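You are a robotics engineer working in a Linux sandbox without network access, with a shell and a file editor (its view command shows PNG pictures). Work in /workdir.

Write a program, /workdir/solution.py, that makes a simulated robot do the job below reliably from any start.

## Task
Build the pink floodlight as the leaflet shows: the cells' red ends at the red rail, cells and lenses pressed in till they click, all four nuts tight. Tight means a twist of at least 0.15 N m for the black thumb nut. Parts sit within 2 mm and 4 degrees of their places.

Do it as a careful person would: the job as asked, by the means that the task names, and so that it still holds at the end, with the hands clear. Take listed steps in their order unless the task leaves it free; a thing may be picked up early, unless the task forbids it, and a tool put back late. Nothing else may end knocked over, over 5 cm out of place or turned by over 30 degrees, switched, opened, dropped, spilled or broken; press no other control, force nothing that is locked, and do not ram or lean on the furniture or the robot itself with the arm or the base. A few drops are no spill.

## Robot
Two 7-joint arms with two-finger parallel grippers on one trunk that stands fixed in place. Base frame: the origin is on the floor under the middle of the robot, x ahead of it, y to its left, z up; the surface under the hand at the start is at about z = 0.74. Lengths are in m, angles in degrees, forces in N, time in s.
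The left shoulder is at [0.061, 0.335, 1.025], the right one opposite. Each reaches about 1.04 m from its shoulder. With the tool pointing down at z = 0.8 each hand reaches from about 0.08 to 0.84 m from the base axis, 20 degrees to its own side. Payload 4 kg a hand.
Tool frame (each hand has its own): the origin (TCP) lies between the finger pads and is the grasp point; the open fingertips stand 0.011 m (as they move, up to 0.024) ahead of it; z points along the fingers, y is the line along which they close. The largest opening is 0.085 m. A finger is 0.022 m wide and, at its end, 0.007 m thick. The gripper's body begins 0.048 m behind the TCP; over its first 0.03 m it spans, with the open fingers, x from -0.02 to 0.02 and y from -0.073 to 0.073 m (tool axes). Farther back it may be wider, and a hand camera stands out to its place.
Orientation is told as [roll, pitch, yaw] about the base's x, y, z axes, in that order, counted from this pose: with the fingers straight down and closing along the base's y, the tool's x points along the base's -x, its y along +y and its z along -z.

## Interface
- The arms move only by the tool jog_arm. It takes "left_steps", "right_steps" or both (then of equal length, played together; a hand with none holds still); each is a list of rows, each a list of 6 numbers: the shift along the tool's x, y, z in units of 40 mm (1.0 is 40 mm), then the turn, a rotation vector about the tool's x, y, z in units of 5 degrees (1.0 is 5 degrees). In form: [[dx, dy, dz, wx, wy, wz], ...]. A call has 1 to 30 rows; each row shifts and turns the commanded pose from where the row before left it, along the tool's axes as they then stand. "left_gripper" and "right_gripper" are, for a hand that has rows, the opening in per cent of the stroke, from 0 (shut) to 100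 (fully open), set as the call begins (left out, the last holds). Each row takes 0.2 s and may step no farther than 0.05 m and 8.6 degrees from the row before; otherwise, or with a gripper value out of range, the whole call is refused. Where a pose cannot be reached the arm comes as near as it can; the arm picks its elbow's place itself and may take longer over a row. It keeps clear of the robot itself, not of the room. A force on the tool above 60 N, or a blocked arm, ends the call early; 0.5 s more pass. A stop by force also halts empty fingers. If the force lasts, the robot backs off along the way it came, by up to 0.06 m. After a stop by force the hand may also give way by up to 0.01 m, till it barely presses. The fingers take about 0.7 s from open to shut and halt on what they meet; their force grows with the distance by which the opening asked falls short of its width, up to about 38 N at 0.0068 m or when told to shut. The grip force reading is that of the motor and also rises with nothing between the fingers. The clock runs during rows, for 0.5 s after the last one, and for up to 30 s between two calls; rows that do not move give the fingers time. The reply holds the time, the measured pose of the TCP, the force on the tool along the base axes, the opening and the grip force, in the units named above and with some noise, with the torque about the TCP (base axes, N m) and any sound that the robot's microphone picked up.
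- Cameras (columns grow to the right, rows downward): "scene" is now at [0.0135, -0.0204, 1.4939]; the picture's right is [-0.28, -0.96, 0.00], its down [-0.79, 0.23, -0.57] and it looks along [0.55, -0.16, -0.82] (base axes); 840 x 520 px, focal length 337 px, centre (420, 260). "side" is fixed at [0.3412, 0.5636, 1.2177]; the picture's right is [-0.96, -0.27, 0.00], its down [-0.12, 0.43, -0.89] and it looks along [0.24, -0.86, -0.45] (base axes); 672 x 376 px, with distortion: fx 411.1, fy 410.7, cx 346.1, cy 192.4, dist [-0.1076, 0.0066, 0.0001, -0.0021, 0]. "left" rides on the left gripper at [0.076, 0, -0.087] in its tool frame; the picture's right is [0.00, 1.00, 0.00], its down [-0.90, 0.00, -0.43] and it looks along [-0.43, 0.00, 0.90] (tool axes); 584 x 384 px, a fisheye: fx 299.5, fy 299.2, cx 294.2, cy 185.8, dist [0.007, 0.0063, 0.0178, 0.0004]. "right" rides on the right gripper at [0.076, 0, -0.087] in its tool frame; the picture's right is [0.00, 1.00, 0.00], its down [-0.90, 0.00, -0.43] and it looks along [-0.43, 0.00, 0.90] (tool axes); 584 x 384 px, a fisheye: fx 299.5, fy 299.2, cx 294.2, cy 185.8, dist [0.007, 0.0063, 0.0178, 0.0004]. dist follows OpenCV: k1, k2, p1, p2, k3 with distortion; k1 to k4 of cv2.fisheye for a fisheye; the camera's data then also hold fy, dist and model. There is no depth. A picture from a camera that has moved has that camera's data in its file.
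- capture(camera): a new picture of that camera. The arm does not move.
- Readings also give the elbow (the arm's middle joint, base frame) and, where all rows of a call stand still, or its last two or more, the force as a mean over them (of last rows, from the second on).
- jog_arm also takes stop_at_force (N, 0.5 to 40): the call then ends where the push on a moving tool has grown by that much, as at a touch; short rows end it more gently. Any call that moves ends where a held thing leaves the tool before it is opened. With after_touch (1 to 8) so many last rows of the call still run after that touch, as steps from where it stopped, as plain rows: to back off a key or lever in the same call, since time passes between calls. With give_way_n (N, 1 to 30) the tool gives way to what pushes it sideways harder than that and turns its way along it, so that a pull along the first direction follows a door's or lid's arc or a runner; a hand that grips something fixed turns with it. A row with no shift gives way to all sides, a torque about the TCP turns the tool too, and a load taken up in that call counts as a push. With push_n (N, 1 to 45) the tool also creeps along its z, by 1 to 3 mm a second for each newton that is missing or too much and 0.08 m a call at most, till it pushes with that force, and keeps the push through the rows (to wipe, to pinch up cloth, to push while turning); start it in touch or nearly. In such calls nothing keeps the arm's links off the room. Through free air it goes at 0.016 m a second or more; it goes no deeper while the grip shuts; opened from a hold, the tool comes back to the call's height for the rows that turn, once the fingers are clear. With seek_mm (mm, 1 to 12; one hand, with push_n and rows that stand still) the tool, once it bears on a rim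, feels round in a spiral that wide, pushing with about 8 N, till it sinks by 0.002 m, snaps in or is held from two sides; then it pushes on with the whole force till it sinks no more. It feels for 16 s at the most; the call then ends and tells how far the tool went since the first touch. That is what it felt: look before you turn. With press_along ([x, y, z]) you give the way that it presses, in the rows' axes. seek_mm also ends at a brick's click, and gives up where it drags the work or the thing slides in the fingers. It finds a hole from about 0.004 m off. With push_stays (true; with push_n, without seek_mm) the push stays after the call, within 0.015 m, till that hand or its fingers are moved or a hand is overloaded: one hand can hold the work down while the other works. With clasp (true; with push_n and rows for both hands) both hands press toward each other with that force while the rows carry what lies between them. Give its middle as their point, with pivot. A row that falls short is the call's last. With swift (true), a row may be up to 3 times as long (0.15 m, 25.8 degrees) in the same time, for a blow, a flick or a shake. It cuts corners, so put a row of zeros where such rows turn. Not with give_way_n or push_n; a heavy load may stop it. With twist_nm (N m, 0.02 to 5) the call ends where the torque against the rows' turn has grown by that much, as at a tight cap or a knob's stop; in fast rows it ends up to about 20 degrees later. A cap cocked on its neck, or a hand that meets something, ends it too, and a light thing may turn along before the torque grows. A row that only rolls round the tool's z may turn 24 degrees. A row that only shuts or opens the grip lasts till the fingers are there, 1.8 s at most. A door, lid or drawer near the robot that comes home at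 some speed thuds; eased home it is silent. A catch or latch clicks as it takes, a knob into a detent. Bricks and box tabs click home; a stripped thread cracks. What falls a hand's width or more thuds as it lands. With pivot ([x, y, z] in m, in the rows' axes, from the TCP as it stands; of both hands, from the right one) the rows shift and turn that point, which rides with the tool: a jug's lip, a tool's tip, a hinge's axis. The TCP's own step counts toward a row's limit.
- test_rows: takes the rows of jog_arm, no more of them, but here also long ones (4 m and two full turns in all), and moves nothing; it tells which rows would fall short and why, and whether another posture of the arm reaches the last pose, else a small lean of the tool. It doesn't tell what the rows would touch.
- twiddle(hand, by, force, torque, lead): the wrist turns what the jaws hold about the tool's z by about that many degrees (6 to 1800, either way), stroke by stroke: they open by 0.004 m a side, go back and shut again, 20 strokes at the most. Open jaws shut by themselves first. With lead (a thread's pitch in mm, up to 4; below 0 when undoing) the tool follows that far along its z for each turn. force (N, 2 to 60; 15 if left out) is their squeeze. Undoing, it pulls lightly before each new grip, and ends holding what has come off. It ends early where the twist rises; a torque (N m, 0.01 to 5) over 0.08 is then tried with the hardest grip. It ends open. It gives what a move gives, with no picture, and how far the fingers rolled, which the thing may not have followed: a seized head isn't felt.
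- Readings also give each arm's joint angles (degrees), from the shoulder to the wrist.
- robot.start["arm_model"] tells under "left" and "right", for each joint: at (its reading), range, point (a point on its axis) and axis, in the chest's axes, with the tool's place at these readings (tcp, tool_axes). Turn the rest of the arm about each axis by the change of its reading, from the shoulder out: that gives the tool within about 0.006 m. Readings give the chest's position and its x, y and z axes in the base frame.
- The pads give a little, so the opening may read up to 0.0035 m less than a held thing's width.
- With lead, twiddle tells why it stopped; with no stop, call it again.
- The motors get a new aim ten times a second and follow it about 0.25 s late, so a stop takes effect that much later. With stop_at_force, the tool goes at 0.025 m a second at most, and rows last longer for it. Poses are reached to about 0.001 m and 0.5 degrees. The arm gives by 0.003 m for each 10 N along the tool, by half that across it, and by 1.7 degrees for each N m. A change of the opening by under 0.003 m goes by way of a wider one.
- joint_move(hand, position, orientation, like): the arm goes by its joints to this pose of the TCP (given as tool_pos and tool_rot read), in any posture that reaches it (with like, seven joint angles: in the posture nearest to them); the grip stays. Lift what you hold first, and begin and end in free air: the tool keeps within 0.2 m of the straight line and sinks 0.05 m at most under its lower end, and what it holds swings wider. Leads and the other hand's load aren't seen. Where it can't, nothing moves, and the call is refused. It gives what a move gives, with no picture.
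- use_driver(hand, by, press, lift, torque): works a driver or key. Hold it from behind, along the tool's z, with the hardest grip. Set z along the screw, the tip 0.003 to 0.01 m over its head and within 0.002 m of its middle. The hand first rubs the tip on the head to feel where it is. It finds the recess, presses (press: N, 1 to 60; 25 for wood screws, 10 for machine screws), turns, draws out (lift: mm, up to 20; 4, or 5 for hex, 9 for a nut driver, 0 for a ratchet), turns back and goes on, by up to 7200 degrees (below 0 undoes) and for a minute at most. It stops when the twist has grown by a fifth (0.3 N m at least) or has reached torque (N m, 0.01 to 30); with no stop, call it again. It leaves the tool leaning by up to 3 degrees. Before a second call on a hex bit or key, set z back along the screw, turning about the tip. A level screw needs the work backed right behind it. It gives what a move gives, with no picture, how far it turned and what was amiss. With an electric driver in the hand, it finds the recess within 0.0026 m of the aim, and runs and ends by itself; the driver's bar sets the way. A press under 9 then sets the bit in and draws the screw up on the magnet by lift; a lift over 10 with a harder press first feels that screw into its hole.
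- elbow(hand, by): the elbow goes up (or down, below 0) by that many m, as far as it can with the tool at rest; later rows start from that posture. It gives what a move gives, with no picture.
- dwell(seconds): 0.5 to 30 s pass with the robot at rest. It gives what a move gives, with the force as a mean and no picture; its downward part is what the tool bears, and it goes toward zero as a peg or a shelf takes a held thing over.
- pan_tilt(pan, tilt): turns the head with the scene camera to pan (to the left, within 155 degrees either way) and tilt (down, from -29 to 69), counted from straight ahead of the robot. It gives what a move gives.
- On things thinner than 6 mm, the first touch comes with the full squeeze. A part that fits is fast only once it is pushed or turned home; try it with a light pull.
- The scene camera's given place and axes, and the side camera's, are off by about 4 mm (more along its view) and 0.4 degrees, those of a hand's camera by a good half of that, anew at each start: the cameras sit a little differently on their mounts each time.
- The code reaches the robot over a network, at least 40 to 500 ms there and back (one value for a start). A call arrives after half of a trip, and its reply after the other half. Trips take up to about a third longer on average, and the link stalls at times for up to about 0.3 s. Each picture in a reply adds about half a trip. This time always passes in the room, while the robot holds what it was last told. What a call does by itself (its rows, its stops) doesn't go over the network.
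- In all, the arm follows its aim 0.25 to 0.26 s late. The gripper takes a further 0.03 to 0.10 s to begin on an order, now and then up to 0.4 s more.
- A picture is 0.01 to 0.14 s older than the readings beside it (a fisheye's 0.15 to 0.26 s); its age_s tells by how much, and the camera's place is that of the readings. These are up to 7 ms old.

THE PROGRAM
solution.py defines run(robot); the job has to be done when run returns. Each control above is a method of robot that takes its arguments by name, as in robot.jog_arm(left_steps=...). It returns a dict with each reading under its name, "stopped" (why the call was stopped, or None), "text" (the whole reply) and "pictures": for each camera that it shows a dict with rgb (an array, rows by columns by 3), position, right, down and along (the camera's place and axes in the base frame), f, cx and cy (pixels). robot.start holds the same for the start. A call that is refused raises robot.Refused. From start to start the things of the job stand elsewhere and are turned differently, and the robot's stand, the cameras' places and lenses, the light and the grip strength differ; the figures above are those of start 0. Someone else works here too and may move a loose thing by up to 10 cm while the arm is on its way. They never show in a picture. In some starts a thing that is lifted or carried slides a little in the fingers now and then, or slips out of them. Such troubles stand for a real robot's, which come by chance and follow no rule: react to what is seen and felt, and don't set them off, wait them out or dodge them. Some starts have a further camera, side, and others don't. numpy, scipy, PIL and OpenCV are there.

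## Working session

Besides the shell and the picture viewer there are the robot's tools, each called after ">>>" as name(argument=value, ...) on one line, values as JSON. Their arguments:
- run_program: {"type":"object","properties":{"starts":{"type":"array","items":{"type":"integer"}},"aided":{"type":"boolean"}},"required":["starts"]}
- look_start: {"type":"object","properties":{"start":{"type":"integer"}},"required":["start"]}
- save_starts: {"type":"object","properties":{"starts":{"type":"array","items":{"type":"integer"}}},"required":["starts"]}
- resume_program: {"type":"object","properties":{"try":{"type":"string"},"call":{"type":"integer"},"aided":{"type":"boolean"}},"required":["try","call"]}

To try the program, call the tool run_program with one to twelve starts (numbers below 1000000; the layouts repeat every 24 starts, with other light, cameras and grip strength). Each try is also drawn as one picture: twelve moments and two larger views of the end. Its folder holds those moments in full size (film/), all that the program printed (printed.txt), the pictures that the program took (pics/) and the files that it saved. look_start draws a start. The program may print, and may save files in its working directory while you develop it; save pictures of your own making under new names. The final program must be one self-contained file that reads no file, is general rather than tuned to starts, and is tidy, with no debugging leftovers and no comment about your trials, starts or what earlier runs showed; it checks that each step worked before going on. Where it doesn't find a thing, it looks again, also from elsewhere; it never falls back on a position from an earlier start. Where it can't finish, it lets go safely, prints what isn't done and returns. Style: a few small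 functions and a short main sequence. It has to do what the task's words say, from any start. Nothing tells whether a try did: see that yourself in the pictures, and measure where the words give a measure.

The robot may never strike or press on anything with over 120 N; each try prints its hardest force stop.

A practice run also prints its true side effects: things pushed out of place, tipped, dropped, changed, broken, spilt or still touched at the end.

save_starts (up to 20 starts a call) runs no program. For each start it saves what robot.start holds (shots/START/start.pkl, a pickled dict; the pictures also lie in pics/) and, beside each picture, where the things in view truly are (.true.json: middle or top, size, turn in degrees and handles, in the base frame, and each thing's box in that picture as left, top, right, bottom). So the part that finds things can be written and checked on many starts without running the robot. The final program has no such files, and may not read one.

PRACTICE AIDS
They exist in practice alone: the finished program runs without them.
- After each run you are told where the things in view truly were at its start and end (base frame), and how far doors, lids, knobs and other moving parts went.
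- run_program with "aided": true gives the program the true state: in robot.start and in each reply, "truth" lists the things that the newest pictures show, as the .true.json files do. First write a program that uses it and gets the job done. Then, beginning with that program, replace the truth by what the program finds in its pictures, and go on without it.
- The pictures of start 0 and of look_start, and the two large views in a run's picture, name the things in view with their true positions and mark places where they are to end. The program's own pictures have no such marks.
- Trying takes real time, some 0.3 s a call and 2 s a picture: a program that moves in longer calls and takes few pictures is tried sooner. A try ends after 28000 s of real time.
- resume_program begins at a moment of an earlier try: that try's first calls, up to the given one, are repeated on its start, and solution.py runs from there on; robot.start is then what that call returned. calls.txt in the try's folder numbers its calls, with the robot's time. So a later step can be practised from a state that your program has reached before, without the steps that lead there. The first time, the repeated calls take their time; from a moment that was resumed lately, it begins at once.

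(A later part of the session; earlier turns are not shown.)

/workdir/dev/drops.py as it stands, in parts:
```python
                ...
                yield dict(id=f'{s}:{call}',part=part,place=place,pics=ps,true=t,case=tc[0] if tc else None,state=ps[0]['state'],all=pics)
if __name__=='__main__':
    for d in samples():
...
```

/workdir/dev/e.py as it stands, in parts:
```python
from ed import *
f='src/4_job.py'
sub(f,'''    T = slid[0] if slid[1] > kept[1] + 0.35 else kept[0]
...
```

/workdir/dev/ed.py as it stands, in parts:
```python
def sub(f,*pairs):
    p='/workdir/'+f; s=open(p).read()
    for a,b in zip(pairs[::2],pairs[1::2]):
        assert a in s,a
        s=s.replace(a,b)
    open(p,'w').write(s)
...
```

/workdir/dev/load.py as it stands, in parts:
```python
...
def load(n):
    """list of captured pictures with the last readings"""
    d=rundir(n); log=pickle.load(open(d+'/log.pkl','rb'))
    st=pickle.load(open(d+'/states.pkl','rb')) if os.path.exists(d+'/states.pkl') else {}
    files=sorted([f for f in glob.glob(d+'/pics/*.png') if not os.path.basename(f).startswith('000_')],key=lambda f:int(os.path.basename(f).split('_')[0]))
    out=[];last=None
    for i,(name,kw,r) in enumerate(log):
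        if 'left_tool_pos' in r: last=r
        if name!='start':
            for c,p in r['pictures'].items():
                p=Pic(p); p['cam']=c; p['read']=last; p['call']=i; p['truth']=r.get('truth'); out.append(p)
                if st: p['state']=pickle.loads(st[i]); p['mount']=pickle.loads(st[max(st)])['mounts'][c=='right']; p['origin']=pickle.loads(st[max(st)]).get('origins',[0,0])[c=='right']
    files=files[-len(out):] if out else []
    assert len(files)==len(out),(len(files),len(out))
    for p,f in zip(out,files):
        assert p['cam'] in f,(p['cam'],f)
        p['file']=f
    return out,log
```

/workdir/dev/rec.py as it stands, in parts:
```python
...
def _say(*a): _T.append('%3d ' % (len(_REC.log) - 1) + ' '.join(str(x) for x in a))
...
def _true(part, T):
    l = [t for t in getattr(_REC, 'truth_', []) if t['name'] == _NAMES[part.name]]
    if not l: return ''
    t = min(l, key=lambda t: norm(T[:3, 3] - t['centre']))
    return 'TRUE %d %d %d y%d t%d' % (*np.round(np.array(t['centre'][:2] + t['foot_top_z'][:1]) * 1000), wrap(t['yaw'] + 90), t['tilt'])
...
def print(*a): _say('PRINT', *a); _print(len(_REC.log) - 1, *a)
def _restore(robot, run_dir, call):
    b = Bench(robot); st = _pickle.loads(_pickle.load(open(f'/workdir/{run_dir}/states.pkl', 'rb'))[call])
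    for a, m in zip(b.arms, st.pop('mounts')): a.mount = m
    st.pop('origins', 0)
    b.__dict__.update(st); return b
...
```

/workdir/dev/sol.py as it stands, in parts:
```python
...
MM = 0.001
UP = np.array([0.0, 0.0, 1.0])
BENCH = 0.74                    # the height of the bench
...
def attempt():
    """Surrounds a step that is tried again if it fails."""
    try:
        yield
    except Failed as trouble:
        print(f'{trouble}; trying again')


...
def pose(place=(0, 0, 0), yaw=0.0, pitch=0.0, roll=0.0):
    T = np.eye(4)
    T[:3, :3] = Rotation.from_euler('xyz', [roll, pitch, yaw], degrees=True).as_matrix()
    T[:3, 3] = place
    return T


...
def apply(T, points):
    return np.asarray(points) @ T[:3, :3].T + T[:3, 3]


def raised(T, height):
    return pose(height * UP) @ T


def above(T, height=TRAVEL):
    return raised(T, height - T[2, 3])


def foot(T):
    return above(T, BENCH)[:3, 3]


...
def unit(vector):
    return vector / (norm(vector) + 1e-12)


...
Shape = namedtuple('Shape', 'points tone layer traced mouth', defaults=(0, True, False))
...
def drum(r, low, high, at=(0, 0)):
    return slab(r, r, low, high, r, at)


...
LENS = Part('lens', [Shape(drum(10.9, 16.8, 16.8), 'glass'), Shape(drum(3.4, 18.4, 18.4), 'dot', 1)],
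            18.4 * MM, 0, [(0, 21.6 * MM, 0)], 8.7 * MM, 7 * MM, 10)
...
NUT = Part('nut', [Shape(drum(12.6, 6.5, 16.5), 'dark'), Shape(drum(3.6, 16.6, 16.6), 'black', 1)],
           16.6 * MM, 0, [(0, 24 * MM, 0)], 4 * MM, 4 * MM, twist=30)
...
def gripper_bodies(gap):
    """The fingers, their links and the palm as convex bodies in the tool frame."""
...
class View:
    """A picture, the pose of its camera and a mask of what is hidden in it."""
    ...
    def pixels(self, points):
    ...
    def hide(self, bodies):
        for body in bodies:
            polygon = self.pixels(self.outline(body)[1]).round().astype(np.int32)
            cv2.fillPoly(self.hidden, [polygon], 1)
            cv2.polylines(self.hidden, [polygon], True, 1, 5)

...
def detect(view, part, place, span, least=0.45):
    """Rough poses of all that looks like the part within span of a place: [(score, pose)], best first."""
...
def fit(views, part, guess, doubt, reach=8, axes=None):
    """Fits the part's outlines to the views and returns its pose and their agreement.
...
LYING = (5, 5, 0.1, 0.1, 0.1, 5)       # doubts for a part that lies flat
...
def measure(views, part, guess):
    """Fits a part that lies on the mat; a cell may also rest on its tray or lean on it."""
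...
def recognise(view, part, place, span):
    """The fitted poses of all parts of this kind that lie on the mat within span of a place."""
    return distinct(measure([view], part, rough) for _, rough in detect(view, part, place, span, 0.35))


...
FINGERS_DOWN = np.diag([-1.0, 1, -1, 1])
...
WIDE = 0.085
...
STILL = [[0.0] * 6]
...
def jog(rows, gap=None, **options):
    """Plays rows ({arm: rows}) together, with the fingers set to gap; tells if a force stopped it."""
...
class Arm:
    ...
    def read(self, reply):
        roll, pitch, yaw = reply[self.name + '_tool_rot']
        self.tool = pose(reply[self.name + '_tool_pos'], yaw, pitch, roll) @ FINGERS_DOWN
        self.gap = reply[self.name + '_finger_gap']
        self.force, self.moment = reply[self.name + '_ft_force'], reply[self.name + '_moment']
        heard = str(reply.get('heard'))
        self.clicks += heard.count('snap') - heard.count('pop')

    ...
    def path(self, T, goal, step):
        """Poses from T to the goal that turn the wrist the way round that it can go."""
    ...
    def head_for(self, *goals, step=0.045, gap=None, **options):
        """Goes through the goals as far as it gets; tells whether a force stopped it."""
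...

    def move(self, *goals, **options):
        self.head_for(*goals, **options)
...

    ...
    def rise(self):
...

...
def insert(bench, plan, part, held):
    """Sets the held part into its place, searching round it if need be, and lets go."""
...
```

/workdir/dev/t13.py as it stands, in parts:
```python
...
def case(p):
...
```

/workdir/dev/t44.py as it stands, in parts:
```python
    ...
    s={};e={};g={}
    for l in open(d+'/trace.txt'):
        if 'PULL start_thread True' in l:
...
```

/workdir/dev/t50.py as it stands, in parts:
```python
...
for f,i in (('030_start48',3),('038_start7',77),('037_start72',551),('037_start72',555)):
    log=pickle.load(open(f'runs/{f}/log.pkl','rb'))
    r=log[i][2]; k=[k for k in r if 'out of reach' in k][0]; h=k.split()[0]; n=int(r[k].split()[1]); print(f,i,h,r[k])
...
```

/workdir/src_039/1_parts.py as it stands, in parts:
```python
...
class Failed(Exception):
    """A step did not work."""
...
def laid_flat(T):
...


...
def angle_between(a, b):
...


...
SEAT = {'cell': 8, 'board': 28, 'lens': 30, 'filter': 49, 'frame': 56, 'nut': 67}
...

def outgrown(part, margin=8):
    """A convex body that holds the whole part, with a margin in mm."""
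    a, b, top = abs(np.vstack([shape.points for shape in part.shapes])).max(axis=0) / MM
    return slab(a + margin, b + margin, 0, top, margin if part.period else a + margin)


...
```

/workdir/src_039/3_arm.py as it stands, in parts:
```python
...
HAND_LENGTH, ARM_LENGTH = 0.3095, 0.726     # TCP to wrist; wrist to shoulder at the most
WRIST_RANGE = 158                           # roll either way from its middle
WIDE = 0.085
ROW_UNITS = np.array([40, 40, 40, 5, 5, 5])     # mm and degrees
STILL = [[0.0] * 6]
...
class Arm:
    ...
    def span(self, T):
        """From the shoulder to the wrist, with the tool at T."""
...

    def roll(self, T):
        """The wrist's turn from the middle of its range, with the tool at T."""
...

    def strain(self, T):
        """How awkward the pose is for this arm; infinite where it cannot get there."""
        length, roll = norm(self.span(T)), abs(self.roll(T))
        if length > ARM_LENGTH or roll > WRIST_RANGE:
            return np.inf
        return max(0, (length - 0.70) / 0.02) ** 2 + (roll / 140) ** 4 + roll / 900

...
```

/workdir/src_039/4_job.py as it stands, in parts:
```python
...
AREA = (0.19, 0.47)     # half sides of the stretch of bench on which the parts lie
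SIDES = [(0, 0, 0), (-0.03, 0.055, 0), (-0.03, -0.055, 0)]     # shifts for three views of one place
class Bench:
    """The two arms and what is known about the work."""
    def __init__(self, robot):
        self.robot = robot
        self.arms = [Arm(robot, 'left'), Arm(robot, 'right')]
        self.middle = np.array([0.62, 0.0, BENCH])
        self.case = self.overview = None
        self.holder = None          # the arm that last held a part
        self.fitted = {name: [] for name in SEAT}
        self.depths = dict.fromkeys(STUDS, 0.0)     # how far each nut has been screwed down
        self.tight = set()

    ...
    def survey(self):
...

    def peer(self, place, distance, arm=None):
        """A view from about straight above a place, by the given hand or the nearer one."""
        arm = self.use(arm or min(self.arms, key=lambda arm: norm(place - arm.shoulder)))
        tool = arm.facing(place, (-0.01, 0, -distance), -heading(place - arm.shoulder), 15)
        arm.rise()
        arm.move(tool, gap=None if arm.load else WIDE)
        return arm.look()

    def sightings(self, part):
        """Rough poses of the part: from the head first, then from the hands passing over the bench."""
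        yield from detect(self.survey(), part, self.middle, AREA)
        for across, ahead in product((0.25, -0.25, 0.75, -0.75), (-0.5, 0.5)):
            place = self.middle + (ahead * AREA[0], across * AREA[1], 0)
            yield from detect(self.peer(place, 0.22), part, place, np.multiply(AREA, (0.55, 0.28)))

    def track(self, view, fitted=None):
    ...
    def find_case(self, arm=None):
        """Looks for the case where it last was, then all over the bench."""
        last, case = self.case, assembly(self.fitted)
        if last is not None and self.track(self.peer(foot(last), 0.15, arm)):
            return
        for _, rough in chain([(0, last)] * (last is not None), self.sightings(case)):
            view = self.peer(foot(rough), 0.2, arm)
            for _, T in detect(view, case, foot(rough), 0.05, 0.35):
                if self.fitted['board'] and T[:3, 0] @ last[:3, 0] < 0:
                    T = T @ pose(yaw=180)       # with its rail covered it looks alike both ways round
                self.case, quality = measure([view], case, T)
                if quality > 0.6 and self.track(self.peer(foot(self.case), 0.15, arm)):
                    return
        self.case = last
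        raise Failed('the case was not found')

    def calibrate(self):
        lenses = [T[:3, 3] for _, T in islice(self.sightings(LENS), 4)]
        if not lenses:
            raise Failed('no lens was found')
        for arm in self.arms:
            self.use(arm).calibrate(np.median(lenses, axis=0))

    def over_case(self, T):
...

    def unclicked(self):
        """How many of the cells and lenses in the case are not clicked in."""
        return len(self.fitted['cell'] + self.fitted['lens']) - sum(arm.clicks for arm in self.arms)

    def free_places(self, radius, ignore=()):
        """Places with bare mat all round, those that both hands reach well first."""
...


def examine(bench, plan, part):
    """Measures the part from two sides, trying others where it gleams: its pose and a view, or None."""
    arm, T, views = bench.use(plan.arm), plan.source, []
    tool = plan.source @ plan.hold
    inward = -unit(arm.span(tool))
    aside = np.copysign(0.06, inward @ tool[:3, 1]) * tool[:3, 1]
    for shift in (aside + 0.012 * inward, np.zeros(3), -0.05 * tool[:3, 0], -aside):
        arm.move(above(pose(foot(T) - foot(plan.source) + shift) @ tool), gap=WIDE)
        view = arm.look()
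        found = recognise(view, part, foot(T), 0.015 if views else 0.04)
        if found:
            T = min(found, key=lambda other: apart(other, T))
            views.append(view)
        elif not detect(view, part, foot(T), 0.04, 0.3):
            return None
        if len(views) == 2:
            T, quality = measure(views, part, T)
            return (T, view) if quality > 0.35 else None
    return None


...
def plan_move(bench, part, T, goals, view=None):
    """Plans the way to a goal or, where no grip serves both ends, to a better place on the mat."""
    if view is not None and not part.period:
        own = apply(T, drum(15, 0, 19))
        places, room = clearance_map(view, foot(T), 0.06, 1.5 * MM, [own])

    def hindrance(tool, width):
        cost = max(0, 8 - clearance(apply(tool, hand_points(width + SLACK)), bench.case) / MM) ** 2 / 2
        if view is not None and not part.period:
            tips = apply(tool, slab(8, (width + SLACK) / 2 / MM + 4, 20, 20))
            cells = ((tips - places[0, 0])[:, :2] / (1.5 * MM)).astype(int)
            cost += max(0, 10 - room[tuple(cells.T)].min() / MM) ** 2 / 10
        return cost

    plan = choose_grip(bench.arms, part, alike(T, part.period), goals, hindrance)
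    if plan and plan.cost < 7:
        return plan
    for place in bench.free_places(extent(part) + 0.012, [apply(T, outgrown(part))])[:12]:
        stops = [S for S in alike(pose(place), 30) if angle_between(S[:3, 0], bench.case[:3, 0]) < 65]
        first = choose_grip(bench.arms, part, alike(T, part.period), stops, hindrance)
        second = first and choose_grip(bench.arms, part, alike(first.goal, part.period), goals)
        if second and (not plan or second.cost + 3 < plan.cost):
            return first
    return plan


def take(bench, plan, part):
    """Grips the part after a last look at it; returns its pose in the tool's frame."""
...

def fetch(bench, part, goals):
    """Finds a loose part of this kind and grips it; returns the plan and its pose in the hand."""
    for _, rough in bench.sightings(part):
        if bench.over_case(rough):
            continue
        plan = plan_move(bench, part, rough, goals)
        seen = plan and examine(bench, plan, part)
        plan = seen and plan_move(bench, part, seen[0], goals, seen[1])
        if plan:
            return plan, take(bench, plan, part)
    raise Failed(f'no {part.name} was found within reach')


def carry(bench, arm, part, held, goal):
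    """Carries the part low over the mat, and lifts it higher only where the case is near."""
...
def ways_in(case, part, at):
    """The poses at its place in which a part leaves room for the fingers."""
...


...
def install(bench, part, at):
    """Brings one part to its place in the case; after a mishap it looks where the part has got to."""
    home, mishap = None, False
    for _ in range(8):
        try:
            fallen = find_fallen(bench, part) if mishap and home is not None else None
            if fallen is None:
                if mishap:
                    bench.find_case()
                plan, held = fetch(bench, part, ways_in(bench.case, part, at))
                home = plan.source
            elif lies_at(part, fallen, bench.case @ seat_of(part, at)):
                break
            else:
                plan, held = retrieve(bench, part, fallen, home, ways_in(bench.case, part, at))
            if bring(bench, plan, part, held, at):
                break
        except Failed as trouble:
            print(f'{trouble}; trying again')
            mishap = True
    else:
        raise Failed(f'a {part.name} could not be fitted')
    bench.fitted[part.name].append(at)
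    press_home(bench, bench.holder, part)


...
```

View /workdir/v/a.png

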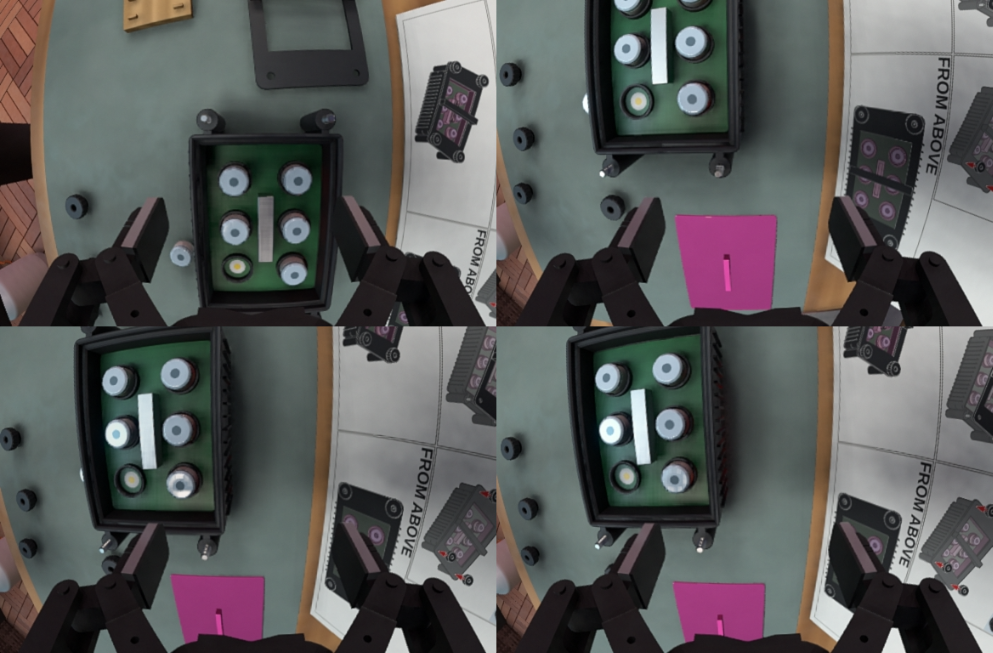

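```bash
cd /workdir
cd dev && python - <<'E'
from ed import *
sub('src/4_job.py',"        arm.move(tool, gap=None if arm.load else WIDE)","        arm.head_for(tool, gap=None if arm.load else WIDE)",
"        arm.move(above(pose(foot(T) - foot(plan.source) + shift) @ tool), gap=WIDE)","        arm.head_for(above(pose(foot(T) - foot(plan.source) + shift) @ tool), gap=WIDE)")
E
cat > x6.py <<'E'


import os, re
_seed = int(re.search(r'start(\d+)', os.getcwd()).group(1)); _rng = np.random.default_rng(_seed)
def _things(bench):
    bench.survey()
    return [(LENS if 'lens' in t['name'] else NUT, t) for t in _REC.truth_ if t['name'] in ('lamp lens', 'black thumb nut')]
def run(robot):
    bench = Bench(robot); bench.calibrate(); bench.find_case(); bench.middle = foot(bench.case) - (0.1, 0, 0)
    for rnd in range(3):
        for part, t in _things(bench):
            if t['tilt'] > 10 or t['centre'][2] < .7: continue
            with attempt():
                T = pose((*t['centre'][:2], BENCH))
                plan = plan_move(bench, part, T, ways_in(bench.case, part, (-24, 0)))
                held = take(bench, plan, part); arm = plan.arm
                h = (.04, .04, .08)[rnd]; way = unit(foot(bench.case) - (0.14, 0, 0) - foot(T))
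                arm.move(raised(arm.aim, h) @ pose(pitch=_rng.uniform(-1, 1) * (10, 35, 35)[rnd])); arm.load = 0
                arm.head_for(pose(way * .03) @ arm.aim, step=.012, gap=arm.gap + .006); jog({arm: STILL * 5})
                arm.rise()
        print('ROUND', rnd, *['%s:%d' % (p.name[0], t['tilt']) for p, t in _things(bench)])
    for part, t in _things(bench):
        if t['tilt'] > 10 and t['centre'][2] > .7:
            _say('SAMPLE', part.name, t)
            with attempt():
                for shift in SIDES: bench.peer(np.array((*t['centre'][:2], BENCH)) + shift, 0.12)
                bench.peer(np.array((*t['centre'][:2], BENCH)), 0.06)
E
cd .. && dev/mk.sh dev/x6.py dev/rec.py
```

```text
(no output)
```

>>> run_program(starts=[0,6,8,14], aided=true)

```text
start 0: the program ran to its end; ended at 442 s after 284 calls; force stops 0; side effects: none; picture: runs/040_start0/film.png
truly, at the start (base frame, m): floodlight case middle [0.683, -0.193, 0.775], turned -90.0 degrees; lamp board middle [0.528, -0.495, 0.748], turned 178.0 degrees; pink filter middle [0.72, -0.426, 0.746], turned -92.0 degrees; front frame middle [0.711, 0.03, 0.751], turned -86.0 degrees; lithium cell middle [0.483, 0.124, 0.749], turned -128.0 degrees; lithium cell middle [0.582, 0.067, 0.759], turned 91.0 degrees; lithium cell middle [0.49, 0.013, 0.749], turned 53.0 degrees; lamp lens middle [0.492, -0.092, 0.749], turned 11.0 degrees; lamp lens middle [0.471, -0.289, 0.749], turned -162.0 degrees; lamp lens middle [0.472, -0.186, 0.749], turned -113.0 degrees; lamp lens middle [0.557, -0.064, 0.749], turned -95.0 degrees; lamp lens middle [0.547, -0.123, 0.749], turned 150.0 degrees; lamp lens middle [0.578, -0.223, 0.749], turned -78.0 degrees; black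 thumb nut middle [0.485, -0.238, 0.748], turned -116.0 degrees; black thumb nut middle [0.479, -0.351, 0.748], turned -104.0 degrees; black thumb nut middle [0.622, -0.337, 0.748], turned -64.0 degrees
truly, at the end (base frame, m): floodlight case middle [0.683, -0.193, 0.775], turned -90.0 degrees; lamp board middle [0.528, -0.495, 0.748], turned 178.0 degrees; pink filter middle [0.72, -0.426, 0.746], turned -92.0 degrees; front frame middle [0.711, 0.03, 0.751], turned -86.0 degrees; lithium cell middle [0.483, 0.124, 0.749], turned -128.0 degrees; lithium cell middle [0.582, 0.067, 0.759], turned 91.0 degrees; lithium cell middle [0.49, 0.013, 0.749], turned 53.0 degrees; lamp lens middle [0.492, -0.17, 0.751], turned -139.0 degrees; lamp lens middle [0.52, -0.106, 0.751], turned 97.0 degrees; lamp lens middle [0.42, -0.178, 0.751], turned -110.0 degrees; lamp lens middle [0.506, -0.061, 0.749], turned -53.0 degrees; lamp lens middle [0.553, -0.061, 0.751], turned 37.0 degrees; lamp lens middle [0.541, -0.106, 0.751], turned 127.0 degrees; black thumb nut middle [0.518, -0.286, 0.752], turned -138.0 degrees; black thumb nut middle [0.549, -0.342, 0.749], turned 33.0 degrees; black thumb nut middle [0.623, -0.355, 0.752], turned 12.0 degrees
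125 ROUND 0 l:0 l:0 l:90 l:180 l:0 l:0 n:0 n:180 n:90
174 ROUND 1 l:90 l:90 l:90 l:180 l:90 l:90 n:90 n:180 n:90
176 ROUND 2 l:90 l:90 l:90 l:180 l:90 l:90 n:90 n:180 n:90
real 724 cpu 5

start 6: the program ran to its end; ended at 414 s after 253 calls; force stops 0; side effects: wf lens on the floor; wf nut on the floor; picture: runs/040_start6/film.png
truly, at the start (base frame, m): floodlight case middle [0.719, -0.087, 0.775], turned -90.0 degrees; lamp board middle [0.579, -0.349, 0.748], turned -93.0 degrees; pink filter middle [0.761, -0.322, 0.746], turned -87.0 degrees; front frame middle [0.764, 0.182, 0.751], turned -103.0 degrees; lithium cell middle [0.53, 0.233, 0.749], turned 158.0 degrees; lithium cell middle [0.619, 0.163, 0.759], turned 90.0 degrees; lithium cell middle [0.619, 0.121, 0.759], turned -90.0 degrees; lamp lens middle [0.473, 0.081, 0.749], turned -50.0 degrees; lamp lens middle [0.556, 0.043, 0.749], turned -106.0 degrees; lamp lens middle [0.533, -0.054, 0.749], turned -68.0 degrees; lamp lens middle [0.658, 0.06, 0.749], turned -128.0 degrees; lamp lens middle [0.552, -0.125, 0.749], turned -82.0 degrees; lamp lens middle [0.598, -0.059, 0.749], turned -99.0 degrees; black thumb nut middle [0.516, -0.189, 0.748], turned 19.0 degrees; black thumb nut middle [0.481, -0.141, 0.748], turned -159.0 degrees; black thumb nut middle [0.642, -0.188, 0.748], turned -66.0 degrees
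truly, at the end (base frame, m): floodlight case middle [0.719, -0.087, 0.775], turned -90.0 degrees; lamp board middle [0.579, -0.349, 0.748], turned -93.0 degrees; pink filter middle [0.761, -0.322, 0.746], turned -87.0 degrees; front frame middle [0.764, 0.182, 0.751], turned -103.0 degrees; lithium cell middle [0.53, 0.233, 0.749], turned 158.0 degrees; lithium cell middle [0.619, 0.163, 0.759], turned 90.0 degrees; lithium cell middle [0.619, 0.121, 0.759], turned -90.0 degrees; lamp lens middle [-0.738, 2.011, 0.011], turned 118.0 degrees; lamp lens middle [0.534, 0.028, 0.751], turned -55.0 degrees; lamp lens middle [0.478, -0.067, 0.749], turned -89.0 degrees; lamp lens middle [0.641, 0.045, 0.751], turned 171.0 degrees; lamp lens middle [0.572, -0.154, 0.749], turned 155.0 degrees; lamp lens middle [0.548, -0.095, 0.749], turned -3.0 degrees; black thumb nut middle [0.558, -0.188, 0.752], turned -76.0 degrees; black thumb nut middle [0.723, -0.896, 0.009], turned 153.0 degrees; black thumb nut middle [0.617, -0.194, 0.752], turned -47.0 degrees
125 ROUND 0 l:90 l:90 l:180 l:0 l:180 l:0 n:0 n:180 n:90
132 the right hand did not get to its place; trying again
153 ROUND 1 l:90 l:90 l:180 l:90 l:180 l:180 n:90 n:180 n:90
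155 ROUND 2 l:90 l:90 l:180 l:90 l:180 l:180 n:90 n:180 n:90
real 664 cpu 5

start 8: the program ran to its end; ended at 344 s after 226 calls; force stops 0; side effects: wf lens on the floor; picture: runs/040_start8/film.png
truly, at the start (base frame, m): floodlight case middle [0.683, -0.123, 0.775], turned -90.0 degrees; lamp board middle [0.569, -0.343, 0.748], turned -111.0 degrees; pink filter middle [0.732, -0.358, 0.746], turned -105.0 degrees; front frame middle [0.722, 0.13, 0.751], turned -92.0 degrees; lithium cell middle [0.511, 0.243, 0.749], turned 133.0 degrees; lithium cell middle [0.593, 0.13, 0.759], turned 89.0 degrees; lithium cell middle [0.505, 0.05, 0.749], turned 34.0 degrees; lamp lens middle [0.488, -0.011, 0.749], turned 39.0 degrees; lamp lens middle [0.446, -0.037, 0.749], turned -180.0 degrees; lamp lens middle [0.452, -0.099, 0.749], turned -92.0 degrees; lamp lens middle [0.508, -0.086, 0.749], turned -85.0 degrees; lamp lens middle [0.551, -0.025, 0.749], turned -125.0 degrees; lamp lens middle [0.583, -0.101, 0.749], turned -64.0 degrees; black thumb nut middle [0.474, -0.174, 0.748], turned -83.0 degrees; black thumb nut middle [0.501, -0.25, 0.748], turned -117.0 degrees; black thumb nut middle [0.537, -0.181, 0.748], turned -105.0 degrees
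truly, at the end (base frame, m): 
54 a finger met something beside the lens; trying again
103 a finger met something beside the nut; trying again
107 a finger met something beside the nut; trying again
111 ROUND 0 l:90 l:0 l:0 l:180 l:0 l:180 n:180 n:0 n:0
116 a finger met something beside the lens; trying again
138 a finger met something beside the nut; trying again
142 a finger met something beside the nut; trying again
146 ROUND 1 l:90 l:0 l:0 l:180 l:0 l:180 n:180 n:0 n:0
151 a finger met something beside the lens; trying again
162 the lens is no longer where it was; trying again
166 a finger met something beside the nut; trying again
170 a finger met something beside the nut; trying again
174 ROUND 2 l:90 l:0 l:180 l:180 l:0 l:180 n:180 n:0 n:0
real 555 cpu 5

start 14: the program ran to its end; ended at 415 s after 292 calls; force stops 0; side effects: none; picture: runs/040_start14/film.png
truly, at the start (base frame, m): floodlight case middle [0.719, -0.016, 0.775], turned -90.0 degrees; lamp board middle [0.603, -0.261, 0.748], turned -92.0 degrees; pink filter middle [0.76, -0.243, 0.746], turned -91.0 degrees; front frame middle [0.744, 0.216, 0.751], turned -93.0 degrees; lithium cell middle [0.601, 0.333, 0.749], turned -37.0 degrees; lithium cell middle [0.521, 0.256, 0.749], turned 115.0 degrees; lithium cell middle [0.629, 0.171, 0.759], turned -91.0 degrees; lamp lens middle [0.525, 0.173, 0.749], turned 97.0 degrees; lamp lens middle [0.56, 0.056, 0.749], turned -56.0 degrees; lamp lens middle [0.504, 0.025, 0.749], turned -56.0 degrees; lamp lens middle [0.581, 0.098, 0.749], turned -93.0 degrees; lamp lens middle [0.62, 0.076, 0.749], turned 138.0 degrees; lamp lens middle [0.586, 0.002, 0.749], turned -68.0 degrees; black thumb nut middle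 [0.516, -0.054, 0.748], turned 32.0 degrees; black thumb nut middle [0.519, -0.135, 0.748], turned 27.0 degrees; black thumb nut middle [0.555, -0.088, 0.748], turned -85.0 degrees
truly, at the end (base frame, m): floodlight case middle [0.719, -0.016, 0.775], turned -90.0 degrees; lamp board middle [0.603, -0.261, 0.748], turned -92.0 degrees; pink filter middle [0.76, -0.243, 0.746], turned -91.0 degrees; front frame middle [0.744, 0.216, 0.751], turned -93.0 degrees; lithium cell middle [0.601, 0.333, 0.749], turned -37.0 degrees; lithium cell middle [0.521, 0.256, 0.749], turned 115.0 degrees; lithium cell middle [0.629, 0.171, 0.759], turned -91.0 degrees; lamp lens middle [0.484, 0.066, 0.749], turned 157.0 degrees; lamp lens middle [0.587, 0.072, 0.749], turned 166.0 degrees; lamp lens middle [0.526, 0.016, 0.751], turned -109.0 degrees; lamp lens middle [0.577, 0.117, 0.751], turned -107.0 degrees; lamp lens middle [0.609, 0.076, 0.751], turned 94.0 degrees; lamp lens middle [0.649, 0.041, 0.751], turned -18.0 degrees; black thumb nut middle [0.503, 0.001, 0.752], turned 19.0 degrees; black thumb nut middle [0.556, -0.093, 0.749], turned -118.0 degrees; black thumb nut middle [0.579, -0.091, 0.752], turned -103.0 degrees
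43 the lens is no longer where it was; trying again
63 the lens is no longer where it was; trying again
111 ROUND 0 l:0 l:0 l:90 l:0 l:0 l:90 n:0 n:0 n:90
125 a finger met something beside the lens; trying again
129 a finger met something beside the lens; trying again
159 ROUND 1 l:0 l:0 l:90 l:0 l:90 l:90 n:90 n:180 n:90
166 the right hand did not get to its place; trying again
170 a finger met something beside the lens; trying again
182 ROUND 2 l:180 l:0 l:90 l:90 l:90 l:90 n:90 n:180 n:90
real 742 cpu 6
```

```bash
cd /workdir && grep -h SAMPLE runs/040_start0/trace.txt | head -3; cat > dev/topple.py <<'E'
import pickle,glob,os,re,sys,numpy as np,cv2
sys.path.insert(0,'dev'); from sol import *
def samples(runs):
    for d in runs:
        log=pickle.load(open(d+'/log.pkl','rb')); st=pickle.load(open(d+'/states.pkl','rb'))
        pics=sorted([f for f in glob.glob(d+'/pics/*.png') if not os.path.basename(f).startswith('000')],key=lambda f:int(os.path.basename(f).split('_')[0]))
        caps=[i for i,e in enumerate(log) if e[0]=='capture']; file=dict(zip(caps,pics)); assert len(caps)==len(pics)
        marks=[(int(l.split()[0]),l.split()[2],eval(l.split(None,3)[3])) for l in open(d+'/trace.txt') if 'SAMPLE' in l]
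        for c,name,t in marks:
            views=[]
            for i in [i for i in caps if i>c][:4]:
                h=log[i][1]['camera']; r=log[i-1][2]; a=r[h+'_tool_rot']; tool=pose(r[h+'_tool_pos'],a[2],a[1],a[0])@FINGERS_DOWN
                p=dict(log[i][2]['pictures'][h]); p['rgb']=cv2.imread(file[i])[...,::-1]
                v=View(p,tool@pickle.loads(st[i])['mounts'][h=='right'],tool); v.hide([apply(tool,b) for b in gripper_bodies(r[h+'_finger_gap'])]); views.append(v)
                now=[u for u in log[i][2].get('truth',[]) if u['name']==t['name']]
                if now: t=min(now,key=lambda u:norm(np.subtract(u['centre'],t['centre'])))
            yield d[5:]+':%d'%c,name,t,views
def crop(v,p,r=32,z=3):
    x,y=v.pixels(np.array(p)); return cv2.resize(cv2.getRectSubPix(np.uint8(v.rgb),(2*r,2*r),(float(x),float(y))),None,fx=z,fy=z,interpolation=cv2.INTER_CUBIC)
if __name__=='__main__':
    S=list(samples(['runs/040_start0']))
    for s in S: print(s[0],s[1],s[2]['tilt'],s[2]['yaw'])
    im=np.vstack([np.hstack([crop(s[3][k],s[2]['centre'],r,z) for s in S]) for k,r,z in((0,27,2.6667),(1,27,2.6667),(3,36,2))])
    cv2.imwrite('v/a.png',np.uint8(255*(im[...,::-1]/255)**.7))
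E
python dev/topple.py
```

```text
177 SAMPLE lens {'name': 'lamp lens', 'centre': [0.492, -0.17, 0.751], 'size': [0.022, 0.022, 0.018], 'yaw': -139.0, 'tilt': 90, 'foot_top_z': [0.738, 0.764]}
188 SAMPLE lens {'name': 'lamp lens', 'centre': [0.52, -0.106, 0.751], 'size': [0.022, 0.022, 0.018], 'yaw': 97.0, 'tilt': 90, 'foot_top_z': [0.736, 0.766]}
200 SAMPLE lens {'name': 'lamp lens', 'centre': [0.42, -0.178, 0.751], 'size': [0.022, 0.022, 0.018], 'yaw': -110.0, 'tilt': 90, 'foot_top_z': [0.738, 0.764]}
040_start0:177 lens 90 -139.0
040_start0:188 lens 90 97.0
040_start0:200 lens 90 -110.0
040_start0:212 lens 180 -53.0
040_start0:224 lens 90 37.0
040_start0:236 lens 90 127.0
040_start0:248 nut 90 -138.0
040_start0:260 nut 180 33.0
040_start0:272 nut 90 12.0
```

View /workdir/v/a.png

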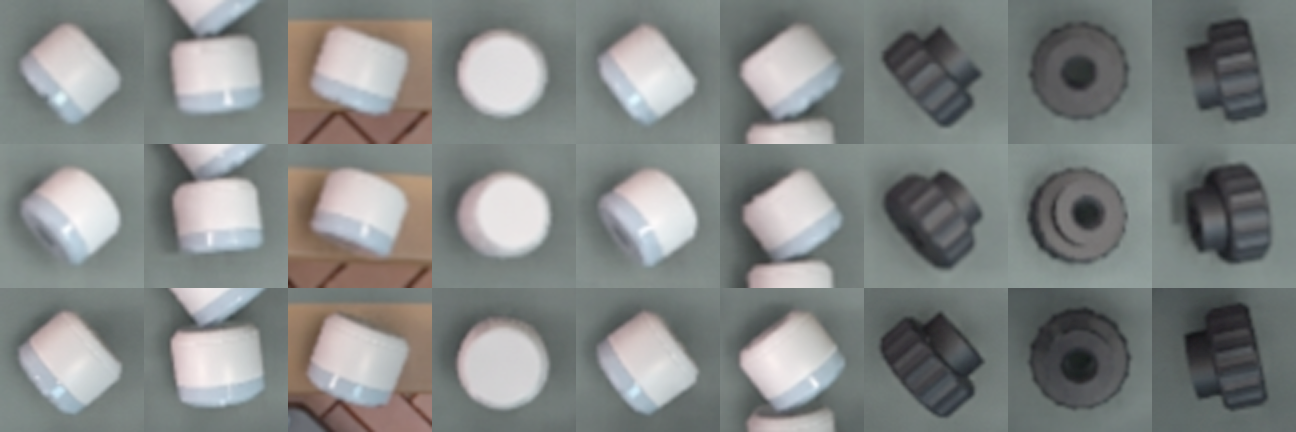

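```bash
cd /workdir
cat > dev/t51.py <<'E'
from topple import *
def toppled(part, *shapes):
    side = pose((-11.5 * MM, 0, part.grips[0][1] / 2), pitch=90)
    head = pose(part.top * UP, pitch=180)
    return [part]+[part._replace(shapes=[shape._replace(points=apply(T, shape.points)) for shape in shapes], period=period, floor=2*MM) for T, period in ((side, 360), (head, 0))]
P={'lens':toppled(LENS,Shape(np.vstack([drum(9.8,0,0),drum(10.9,3,12.5)]),'white',1),Shape(drum(10.9,12.5,17),'glass')),
   'nut':toppled(NUT,Shape(drum(12.4,6.5,16.3),'dark'),Shape(drum(7.5,0,6.5),'dark'))}
if __name__=='__main__':
  for tag,name,t,views in sorted(samples(sorted(glob.glob('runs/040_start*'))),key=lambda s:(s[1],s[2]['tilt'])):
    place=np.array((*t['centre'][:2],BENCH)); out=[]
    for p in P[name]:
        d=detect(views[0],p,place+(.004,-.003,0),.012,.3)
        r=[(fit(views[:3],p,T@pose(yaw=a) @ pose((5*MM*(a>0),0,0)),LYING),s) for s,T in d[:1] for a in ((0,180) if p.period else (0,))]
        out.append(' '.join('%.2f'%q for (T,q),s in r)+(' s%.2f'%d[0][0] if d else '   -   '))
    print(tag[9:],name,t['tilt'],' | '.join(out))
E
python dev/t51.py
```

```text
0:177 lens 90 0.25 s0.77 | 0.87 0.64 s0.91 | 0.52 s0.85
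0:188 lens 90 0.22 s0.69 | 0.82 0.80 s0.79 | 0.47 s0.77
0:200 lens 90 0.17 s0.70 | 0.88 0.75 s0.65 | 0.23 s0.60
0:224 lens 90 0.26 s0.78 | 0.85 0.72 s0.91 | 0.55 s0.86
0:236 lens 90 0.29 s0.64 | 0.79 0.70 s0.67 | 0.57 s0.68
14:194 lens 90 0.22 s0.71 | 0.99 0.76 s0.76 | 0.50 s0.77
14:210 lens 90 0.22 s0.78 | 0.91 0.71 s0.89 | 0.48 s0.85
14:222 lens 90 0.26 s0.63 | 0.91 0.74 s0.74 | 0.43 s0.70
14:234 lens 90 0.26 s0.65 | 0.75 0.60 s0.73 | 0.31 s0.72
6:156 lens 90 0.27 s0.75 | 0.80 0.70 s0.90 | 0.33 s0.83
6:185 lens 90 0.26 s0.77 | 0.83 0.68 s0.90 | 0.31 s0.84
8:175 lens 90 0.27 s0.71 | 0.86 0.62 s0.77 | 0.27 s0.80
0:212 lens 180 0.33 s0.85 | 0.41 0.35 s0.86 | 0.50 s0.91
14:183 lens 180 0.34 s0.76 | 0.45 0.43 s0.72 | 0.93 s0.76
6:171 lens 180 0.27 s0.73 | 0.36 0.41 s0.68 | 0.46 s0.72
6:203 lens 180 0.24 s0.83 | 0.34 0.33 s0.84 | 0.48 s0.91
6:217 lens 180 0.32 s0.85 | 0.38 0.30 s0.86 | 0.64 s0.93
8:190 lens 180 0.34 s0.78 | 0.38 0.32 s0.78 | 0.47 s0.85
8:202 lens 180 0.25 s0.79 | 0.41 0.43 s0.81 | 0.47 s0.87
0:248 nut 90 0.31 s0.75 | 0.83 0.48 s0.86 | 0.37 s0.80
0:272 nut 90 0.27 s0.71 | 0.83 0.52 s0.81 | 0.30 s0.74
14:250 nut 90 0.40 s0.66 | 0.80 0.30 s0.73 | 0.37 s0.72
14:280 nut 90 0.42 s0.63 | 0.74 0.43 s0.68 | 0.36 s0.71
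6:229 nut 90 0.38 s0.71 | 0.79 0.52 s0.76 | 0.35 s0.78
6:241 nut 90 0.32 s0.63 | 0.77 0.52 s0.72 | 0.42 s0.68
0:260 nut 180 0.47 s0.88 | 0.39 0.29 s0.77 | 0.83 s0.81
14:266 nut 180 0.56 s0.61 | 0.36 0.25 s0.55 | 0.80 s0.51
8:214 nut 180 0.41 s0.67 | 0.45 0.26 s0.69 | 0.77 s0.59
```

```bash
cd /workdir && cat > dev/t52.py <<'E'
from t51 import *
from multiprocessing import Pool
S=list(samples(sorted(glob.glob('runs/040_start*'))))
init=[]
for tag,name,t,views in S:
    k=t['tilt']//90; p=P[name][k]; place=np.array((*t['centre'][:2],BENCH))
    init.append(fit(views[:3],p,detect(views[0],p,place,.012,.3)[0][1],LYING)[0])
def model(name,x):
    if name=='lens': return toppled(LENS,Shape(np.vstack([drum(x[0],0,0),drum(x[2],x[1],x[3])]),'white',1),Shape(drum(x[4],x[3],x[5]),'glass'))
    return toppled(NUT,Shape(drum(x[0],x[1],x[2]),'dark'),Shape(drum(x[3],0,x[1]),'dark'))
def score(a):
    name,x=a; m=model(name,x); out={1:[],2:[]}
    for (tag,n,t,views),T in zip(S,init):
        if n==name: out[t['tilt']//90].append(fit(views[:3],m[t['tilt']//90],T,LYING,4)[1])
    return np.mean(out[1])+np.mean(out[2]),np.round(out[1],2),np.round(out[2],2)
with Pool(6) as pool:
  for name,x in (('lens',np.array([9.8,3,10.9,12.5,10.9,17])),('nut',np.array([12.4,6.5,16.3,7.5]))):
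    best=score((name,x))
    for step in (.8,.8,.4,.4,.4,.2,.2,.2):
        c=[x+s*step*d for d in np.eye(len(x)) for s in (1,-1)]; r=pool.map(score,[(name,y) for y in c]); i=np.argmax([a[0] for a in r])
        if r[i][0]>best[0]: best,x=r[i],c[i]
    print(name,x,best)
E
nproc; OMP_NUM_THREADS=1 OPENBLAS_NUM_THREADS=1 timeout 550 python dev/t52.py
```

```text
2
lens [ 9.4  3.  10.9 12.5 10.5 17.2] (np.float64(1.7417048702495403), array([0.88, 0.81, 0.89, 0.91, 0.83, 0.99, 0.9 , 0.92, 0.83, 0.81, 0.89,
       0.89]), array([0.91, 0.96, 0.84, 0.79, 0.87, 0.89, 0.76]))
nut [12.6  6.3 16.5  8.3] (np.float64(1.9045135372649442), array([1.  , 0.99, 0.98, 0.88, 1.  , 0.94]), array([0.98, 0.91, 0.93]))
```

```bash
cd /workdir/dev && python - <<'E'
from ed import *
sub('src/1_parts.py','''def outgrown(part, margin=8):''','''def toppled(part, *shapes):
    """The forms of a round part that lies on its side, with its top towards x, or on its head."""
    side, head = pose((-11.5 * MM, 0, part.grips[0][1] / 2), pitch=90), pose(part.top * UP, pitch=180)
    return [part._replace(shapes=[shape._replace(points=apply(T, shape.points)) for shape in shapes],
                          period=period, floor=2 * MM) for T, period in ((side, 360), (head, 0))]


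TOPPLED = {'lens': toppled(LENS, Shape(np.vstack([drum(9.4, 0, 0), drum(10.9, 3, 12.5)]), 'white', 1),
                           Shape(drum(10.5, 12.5, 17.2), 'glass')),
           'nut': toppled(NUT, Shape(drum(8.3, 0, 6.3), 'dark'), Shape(drum(12.6, 6.3, 16.5), 'dark'))}


def forms(part):
    return [part] + TOPPLED.get(part.name, [])


def outgrown(part, margin=8):''')
sub('src/3_arm.py','''WRIST_RANGE = 158                           # roll either way from its middle
''','''WRIST_RANGE = 158                           # roll either way from its middle
LEAN_RANGE = (-32, 46)                      # with the camera down and with it up
''','''        length, roll = norm(self.span(T)), abs(self.roll(T))
        if length > ARM_LENGTH or roll > WRIST_RANGE:''','''        length, roll, lean = norm(self.span(T)), abs(self.roll(T)), 90 - angle_between(UP, T[:3, 0])
        if length > ARM_LENGTH or roll > WRIST_RANGE or not LEAN_RANGE[0] < lean < LEAN_RANGE[1]:''')
sub('src/4_job.py','''        self.holder = None          # the arm that last held a part
''','''        self.holder = None          # the arm that last held a part
        self.troubled = set()       # the kinds of part with which something has gone wrong
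''','''        """Rough poses of the part: from the head first, then from the hands passing over the bench."""
        yield from detect(self.survey(), part, self.middle, AREA)
        for across, ahead in product((0.25, -0.25, 0.75, -0.75), (-0.5, 0.5)):
            place = self.middle + (ahead * AREA[0], across * AREA[1], 0)
            yield from detect(self.peer(place, 0.22), part, place, np.multiply(AREA, (0.55, 0.28)))
''','''        """Rough poses of the loose part: from the head first, then from the hands over the bench."""
        def loose(view, place, span):
            return [T for _, T in detect(view, part, place, span) if not self.in_case(part, T, view)]

        yield from loose(self.survey(), self.middle, AREA)
        for across, ahead in product((0.25, -0.25, 0.75, -0.75), (-0.5, 0.5)):
            place = self.middle + (ahead * AREA[0], across * AREA[1], 0)
            yield from loose(self.peer(place, 0.22), place, np.multiply(AREA, (0.55, 0.28)))
''',"for _, rough in chain([(0, last)] * (last is not None), self.sightings(case)):","for rough in chain([last] * (last is not None), self.sightings(case)):",
"for _, T in islice(self.sightings(LENS), 4)]","for T in islice(self.sightings(LENS), 4)]",
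'''    def unclicked(self):''','''    def in_case(self, part, T, view):
        """Whether what a view shows as a part at T on the mat may sit higher up, in the case."""
        if self.case is None or part.name not in SEAT:
            return False
        ray = view.camera[:3, 3] - T[:3, 3] - part.top * UP
        return self.over_case(T) or self.over_case(pose(ray * SEAT[part.name] * MM / ray[2]) @ T)

    def unclicked(self):''',
'''        found = recognise(view, part, foot(T), 0.015 if views else 0.04)
''','''        found = [other for other in recognise(view, part, foot(T), 0.015 if views else 0.04)
                 if not bench.in_case(part, other, view)]
''',
'''    if view is not None and not part.period:
        own =''','''    crowded = view is not None and part.name in TOPPLED     # small parts may lie close together
    if crowded:
        own =''','''        if view is not None and not part.period:
            tips''','''        if crowded:
            tips''',
'''def fetch(bench, part, goals):''','''def identify(bench, part, T):
    """Looks at a round part from three sides; returns the form that it has, its pose and a view."""
    views = [bench.peer(foot(T) + shift, 0.12) for shift in SIDES]
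    best, least = (part, T), 0.7
    for form in forms(part):
        for _, rough in detect(views[0], form, foot(T), 0.03, 0.3)[:1]:
            fitted, quality = measure(views, form, rough)
            quality += 0.25 * (form is part)
            if quality > least:
                best, least = (form, fitted), quality
    return *best, views[0]


def stand_up(bench, part, T):
    """Sets a toppled lens or nut on its foot, most of a quarter turn at a time; returns its pose."""
    turn = pose(pitch=-68)
    for _ in range(6):
        form, T, view = identify(bench, part, T)
        if form is part:
            break
        tipped = raised(turn, -min(apply(turn, shape.points)[:, 2].min() for shape in form.shapes))
        goals = [pose(place, yaw) @ tipped for place in bench.free_places(0.04)[:6] for yaw in (-90, 90)]
        plan = goals and plan_move(bench, form, T, goals, view)
        if not plan:
            raise Failed(f'the toppled {part.name} cannot be gripped')
        held = take(bench, plan, form)
        carry(bench, plan.arm, form, held, plan.goal)
        set_down(plan.arm, plan.goal @ inv(held))
        T = laid_flat(plan.goal)
    return T


def fetch(bench, part, goals):''',
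'''    for _, rough in bench.sightings(part):
        if bench.over_case(rough):
            continue
''','''    for rough in bench.sightings(part):
        if part.name in bench.troubled and part.name in TOPPLED:
            rough = stand_up(bench, part, rough)
''','''            mishap = True
''','''            mishap = True
            bench.troubled.add(part.name)
''')
E
cat > x7.py <<'E'


import os, re
_seed = int(re.search(r'start(\d+)', os.getcwd()).group(1))
_identify, _set_down = identify, set_down
def identify(bench, part, T):
    r = _identify(bench, part, T); _say('IDENT', part.name, [f is r[0] for f in forms(part)].index(True), _true(part, r[1])); return r
def set_down(arm, tool):
    _set_down(arm, tool); r = [e[2] for e in _REC.log if 'stop_at_force' in e[1]][-1]
    _say('DOWN', arm.name, r[arm.name + '_joint angles'], r[arm.name + '_tool_pos'], 'dz %.1f' % (1000 * (r[arm.name + '_tool_pos'][2] - tool[2, 3])))
def _things(bench):
    bench.survey()
    return [(LENS if 'lens' in t['name'] else NUT, t) for t in _REC.truth_ if t['name'] in ('lamp lens', 'black thumb nut')]
def run(robot):
    bench = _restore(robot, f'runs/040_start{_seed}', {0: 176, 6: 155, 8: 174, 14: 182}[_seed])
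    for part, t in _things(bench):
        with attempt():
            stand_up(bench, part, pose((t['centre'][0] + .006, t['centre'][1] - .004, BENCH)))
        bench.survey()
    print('END', *['%s:%d' % (p.name[0], t['tilt']) for p, t in _things(bench)])
E
cd .. && dev/mk.sh dev/x7.py dev/rec.py && python dev/lint.py
```

```text
unused []
```

>>> resume_program(try="runs/040_start0", call=176, aided=true)

```text
start 0: the program ran to its end; ended at 1113 s after 439 calls; force stops 0; side effects: none; picture: runs/041_start0/film.png
truly, at the start (base frame, m): floodlight case middle [0.683, -0.193, 0.775], turned -90.0 degrees; lamp board middle [0.528, -0.495, 0.748], turned 178.0 degrees; pink filter middle [0.72, -0.426, 0.746], turned -92.0 degrees; front frame middle [0.711, 0.03, 0.751], turned -86.0 degrees; lithium cell middle [0.483, 0.124, 0.749], turned -128.0 degrees; lithium cell middle [0.582, 0.067, 0.759], turned 91.0 degrees; lithium cell middle [0.49, 0.013, 0.749], turned 53.0 degrees; lamp lens middle [0.492, -0.092, 0.749], turned 11.0 degrees; lamp lens middle [0.471, -0.289, 0.749], turned -162.0 degrees; lamp lens middle [0.472, -0.186, 0.749], turned -113.0 degrees; lamp lens middle [0.557, -0.064, 0.749], turned -95.0 degrees; lamp lens middle [0.547, -0.123, 0.749], turned 150.0 degrees; lamp lens middle [0.578, -0.223, 0.749], turned -78.0 degrees; black thumb nut middle [0.485, -0.238, 0.748], turned -116.0 degrees; black thumb nut middle [0.479, -0.351, 0.748], turned -104.0 degrees; black thumb nut middle [0.622, -0.337, 0.748], turned -64.0 degrees
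truly, at the end (base frame, m): floodlight case middle [0.685, -0.197, 0.775], turned -90.0 degrees; lamp board middle [0.528, -0.495, 0.748], turned 178.0 degrees; pink filter middle [0.72, -0.426, 0.746], turned -92.0 degrees; front frame middle [0.711, 0.03, 0.751], turned -86.0 degrees; lithium cell middle [0.483, 0.124, 0.749], turned -128.0 degrees; lithium cell middle [0.582, 0.067, 0.759], turned 91.0 degrees; lithium cell middle [0.49, 0.013, 0.749], turned 53.0 degrees; lamp lens middle [0.489, -0.223, 0.749], turned -103.0 degrees; lamp lens middle [0.488, -0.163, 0.749], turned 121.0 degrees; lamp lens middle [0.62, -0.06, 0.749], turned 177.0 degrees; lamp lens middle [0.503, -0.135, 0.749], turned -145.0 degrees; lamp lens middle [0.489, -0.075, 0.749], turned 12.0 degrees; lamp lens middle [0.563, -0.176, 0.749], turned 144.0 degrees; black thumb nut middle [0.564, -0.076, 0.748], turned -158.0 degrees; black thumb nut middle [0.594, -0.161, 0.751], turned 11.0 degrees; black thumb nut middle [0.578, -0.255, 0.748], turned 113.0 degrees
439 END l:0 l:0 l:0 l:0 l:0 l:0 n:0 n:62 n:0
real 958 cpu 14
```

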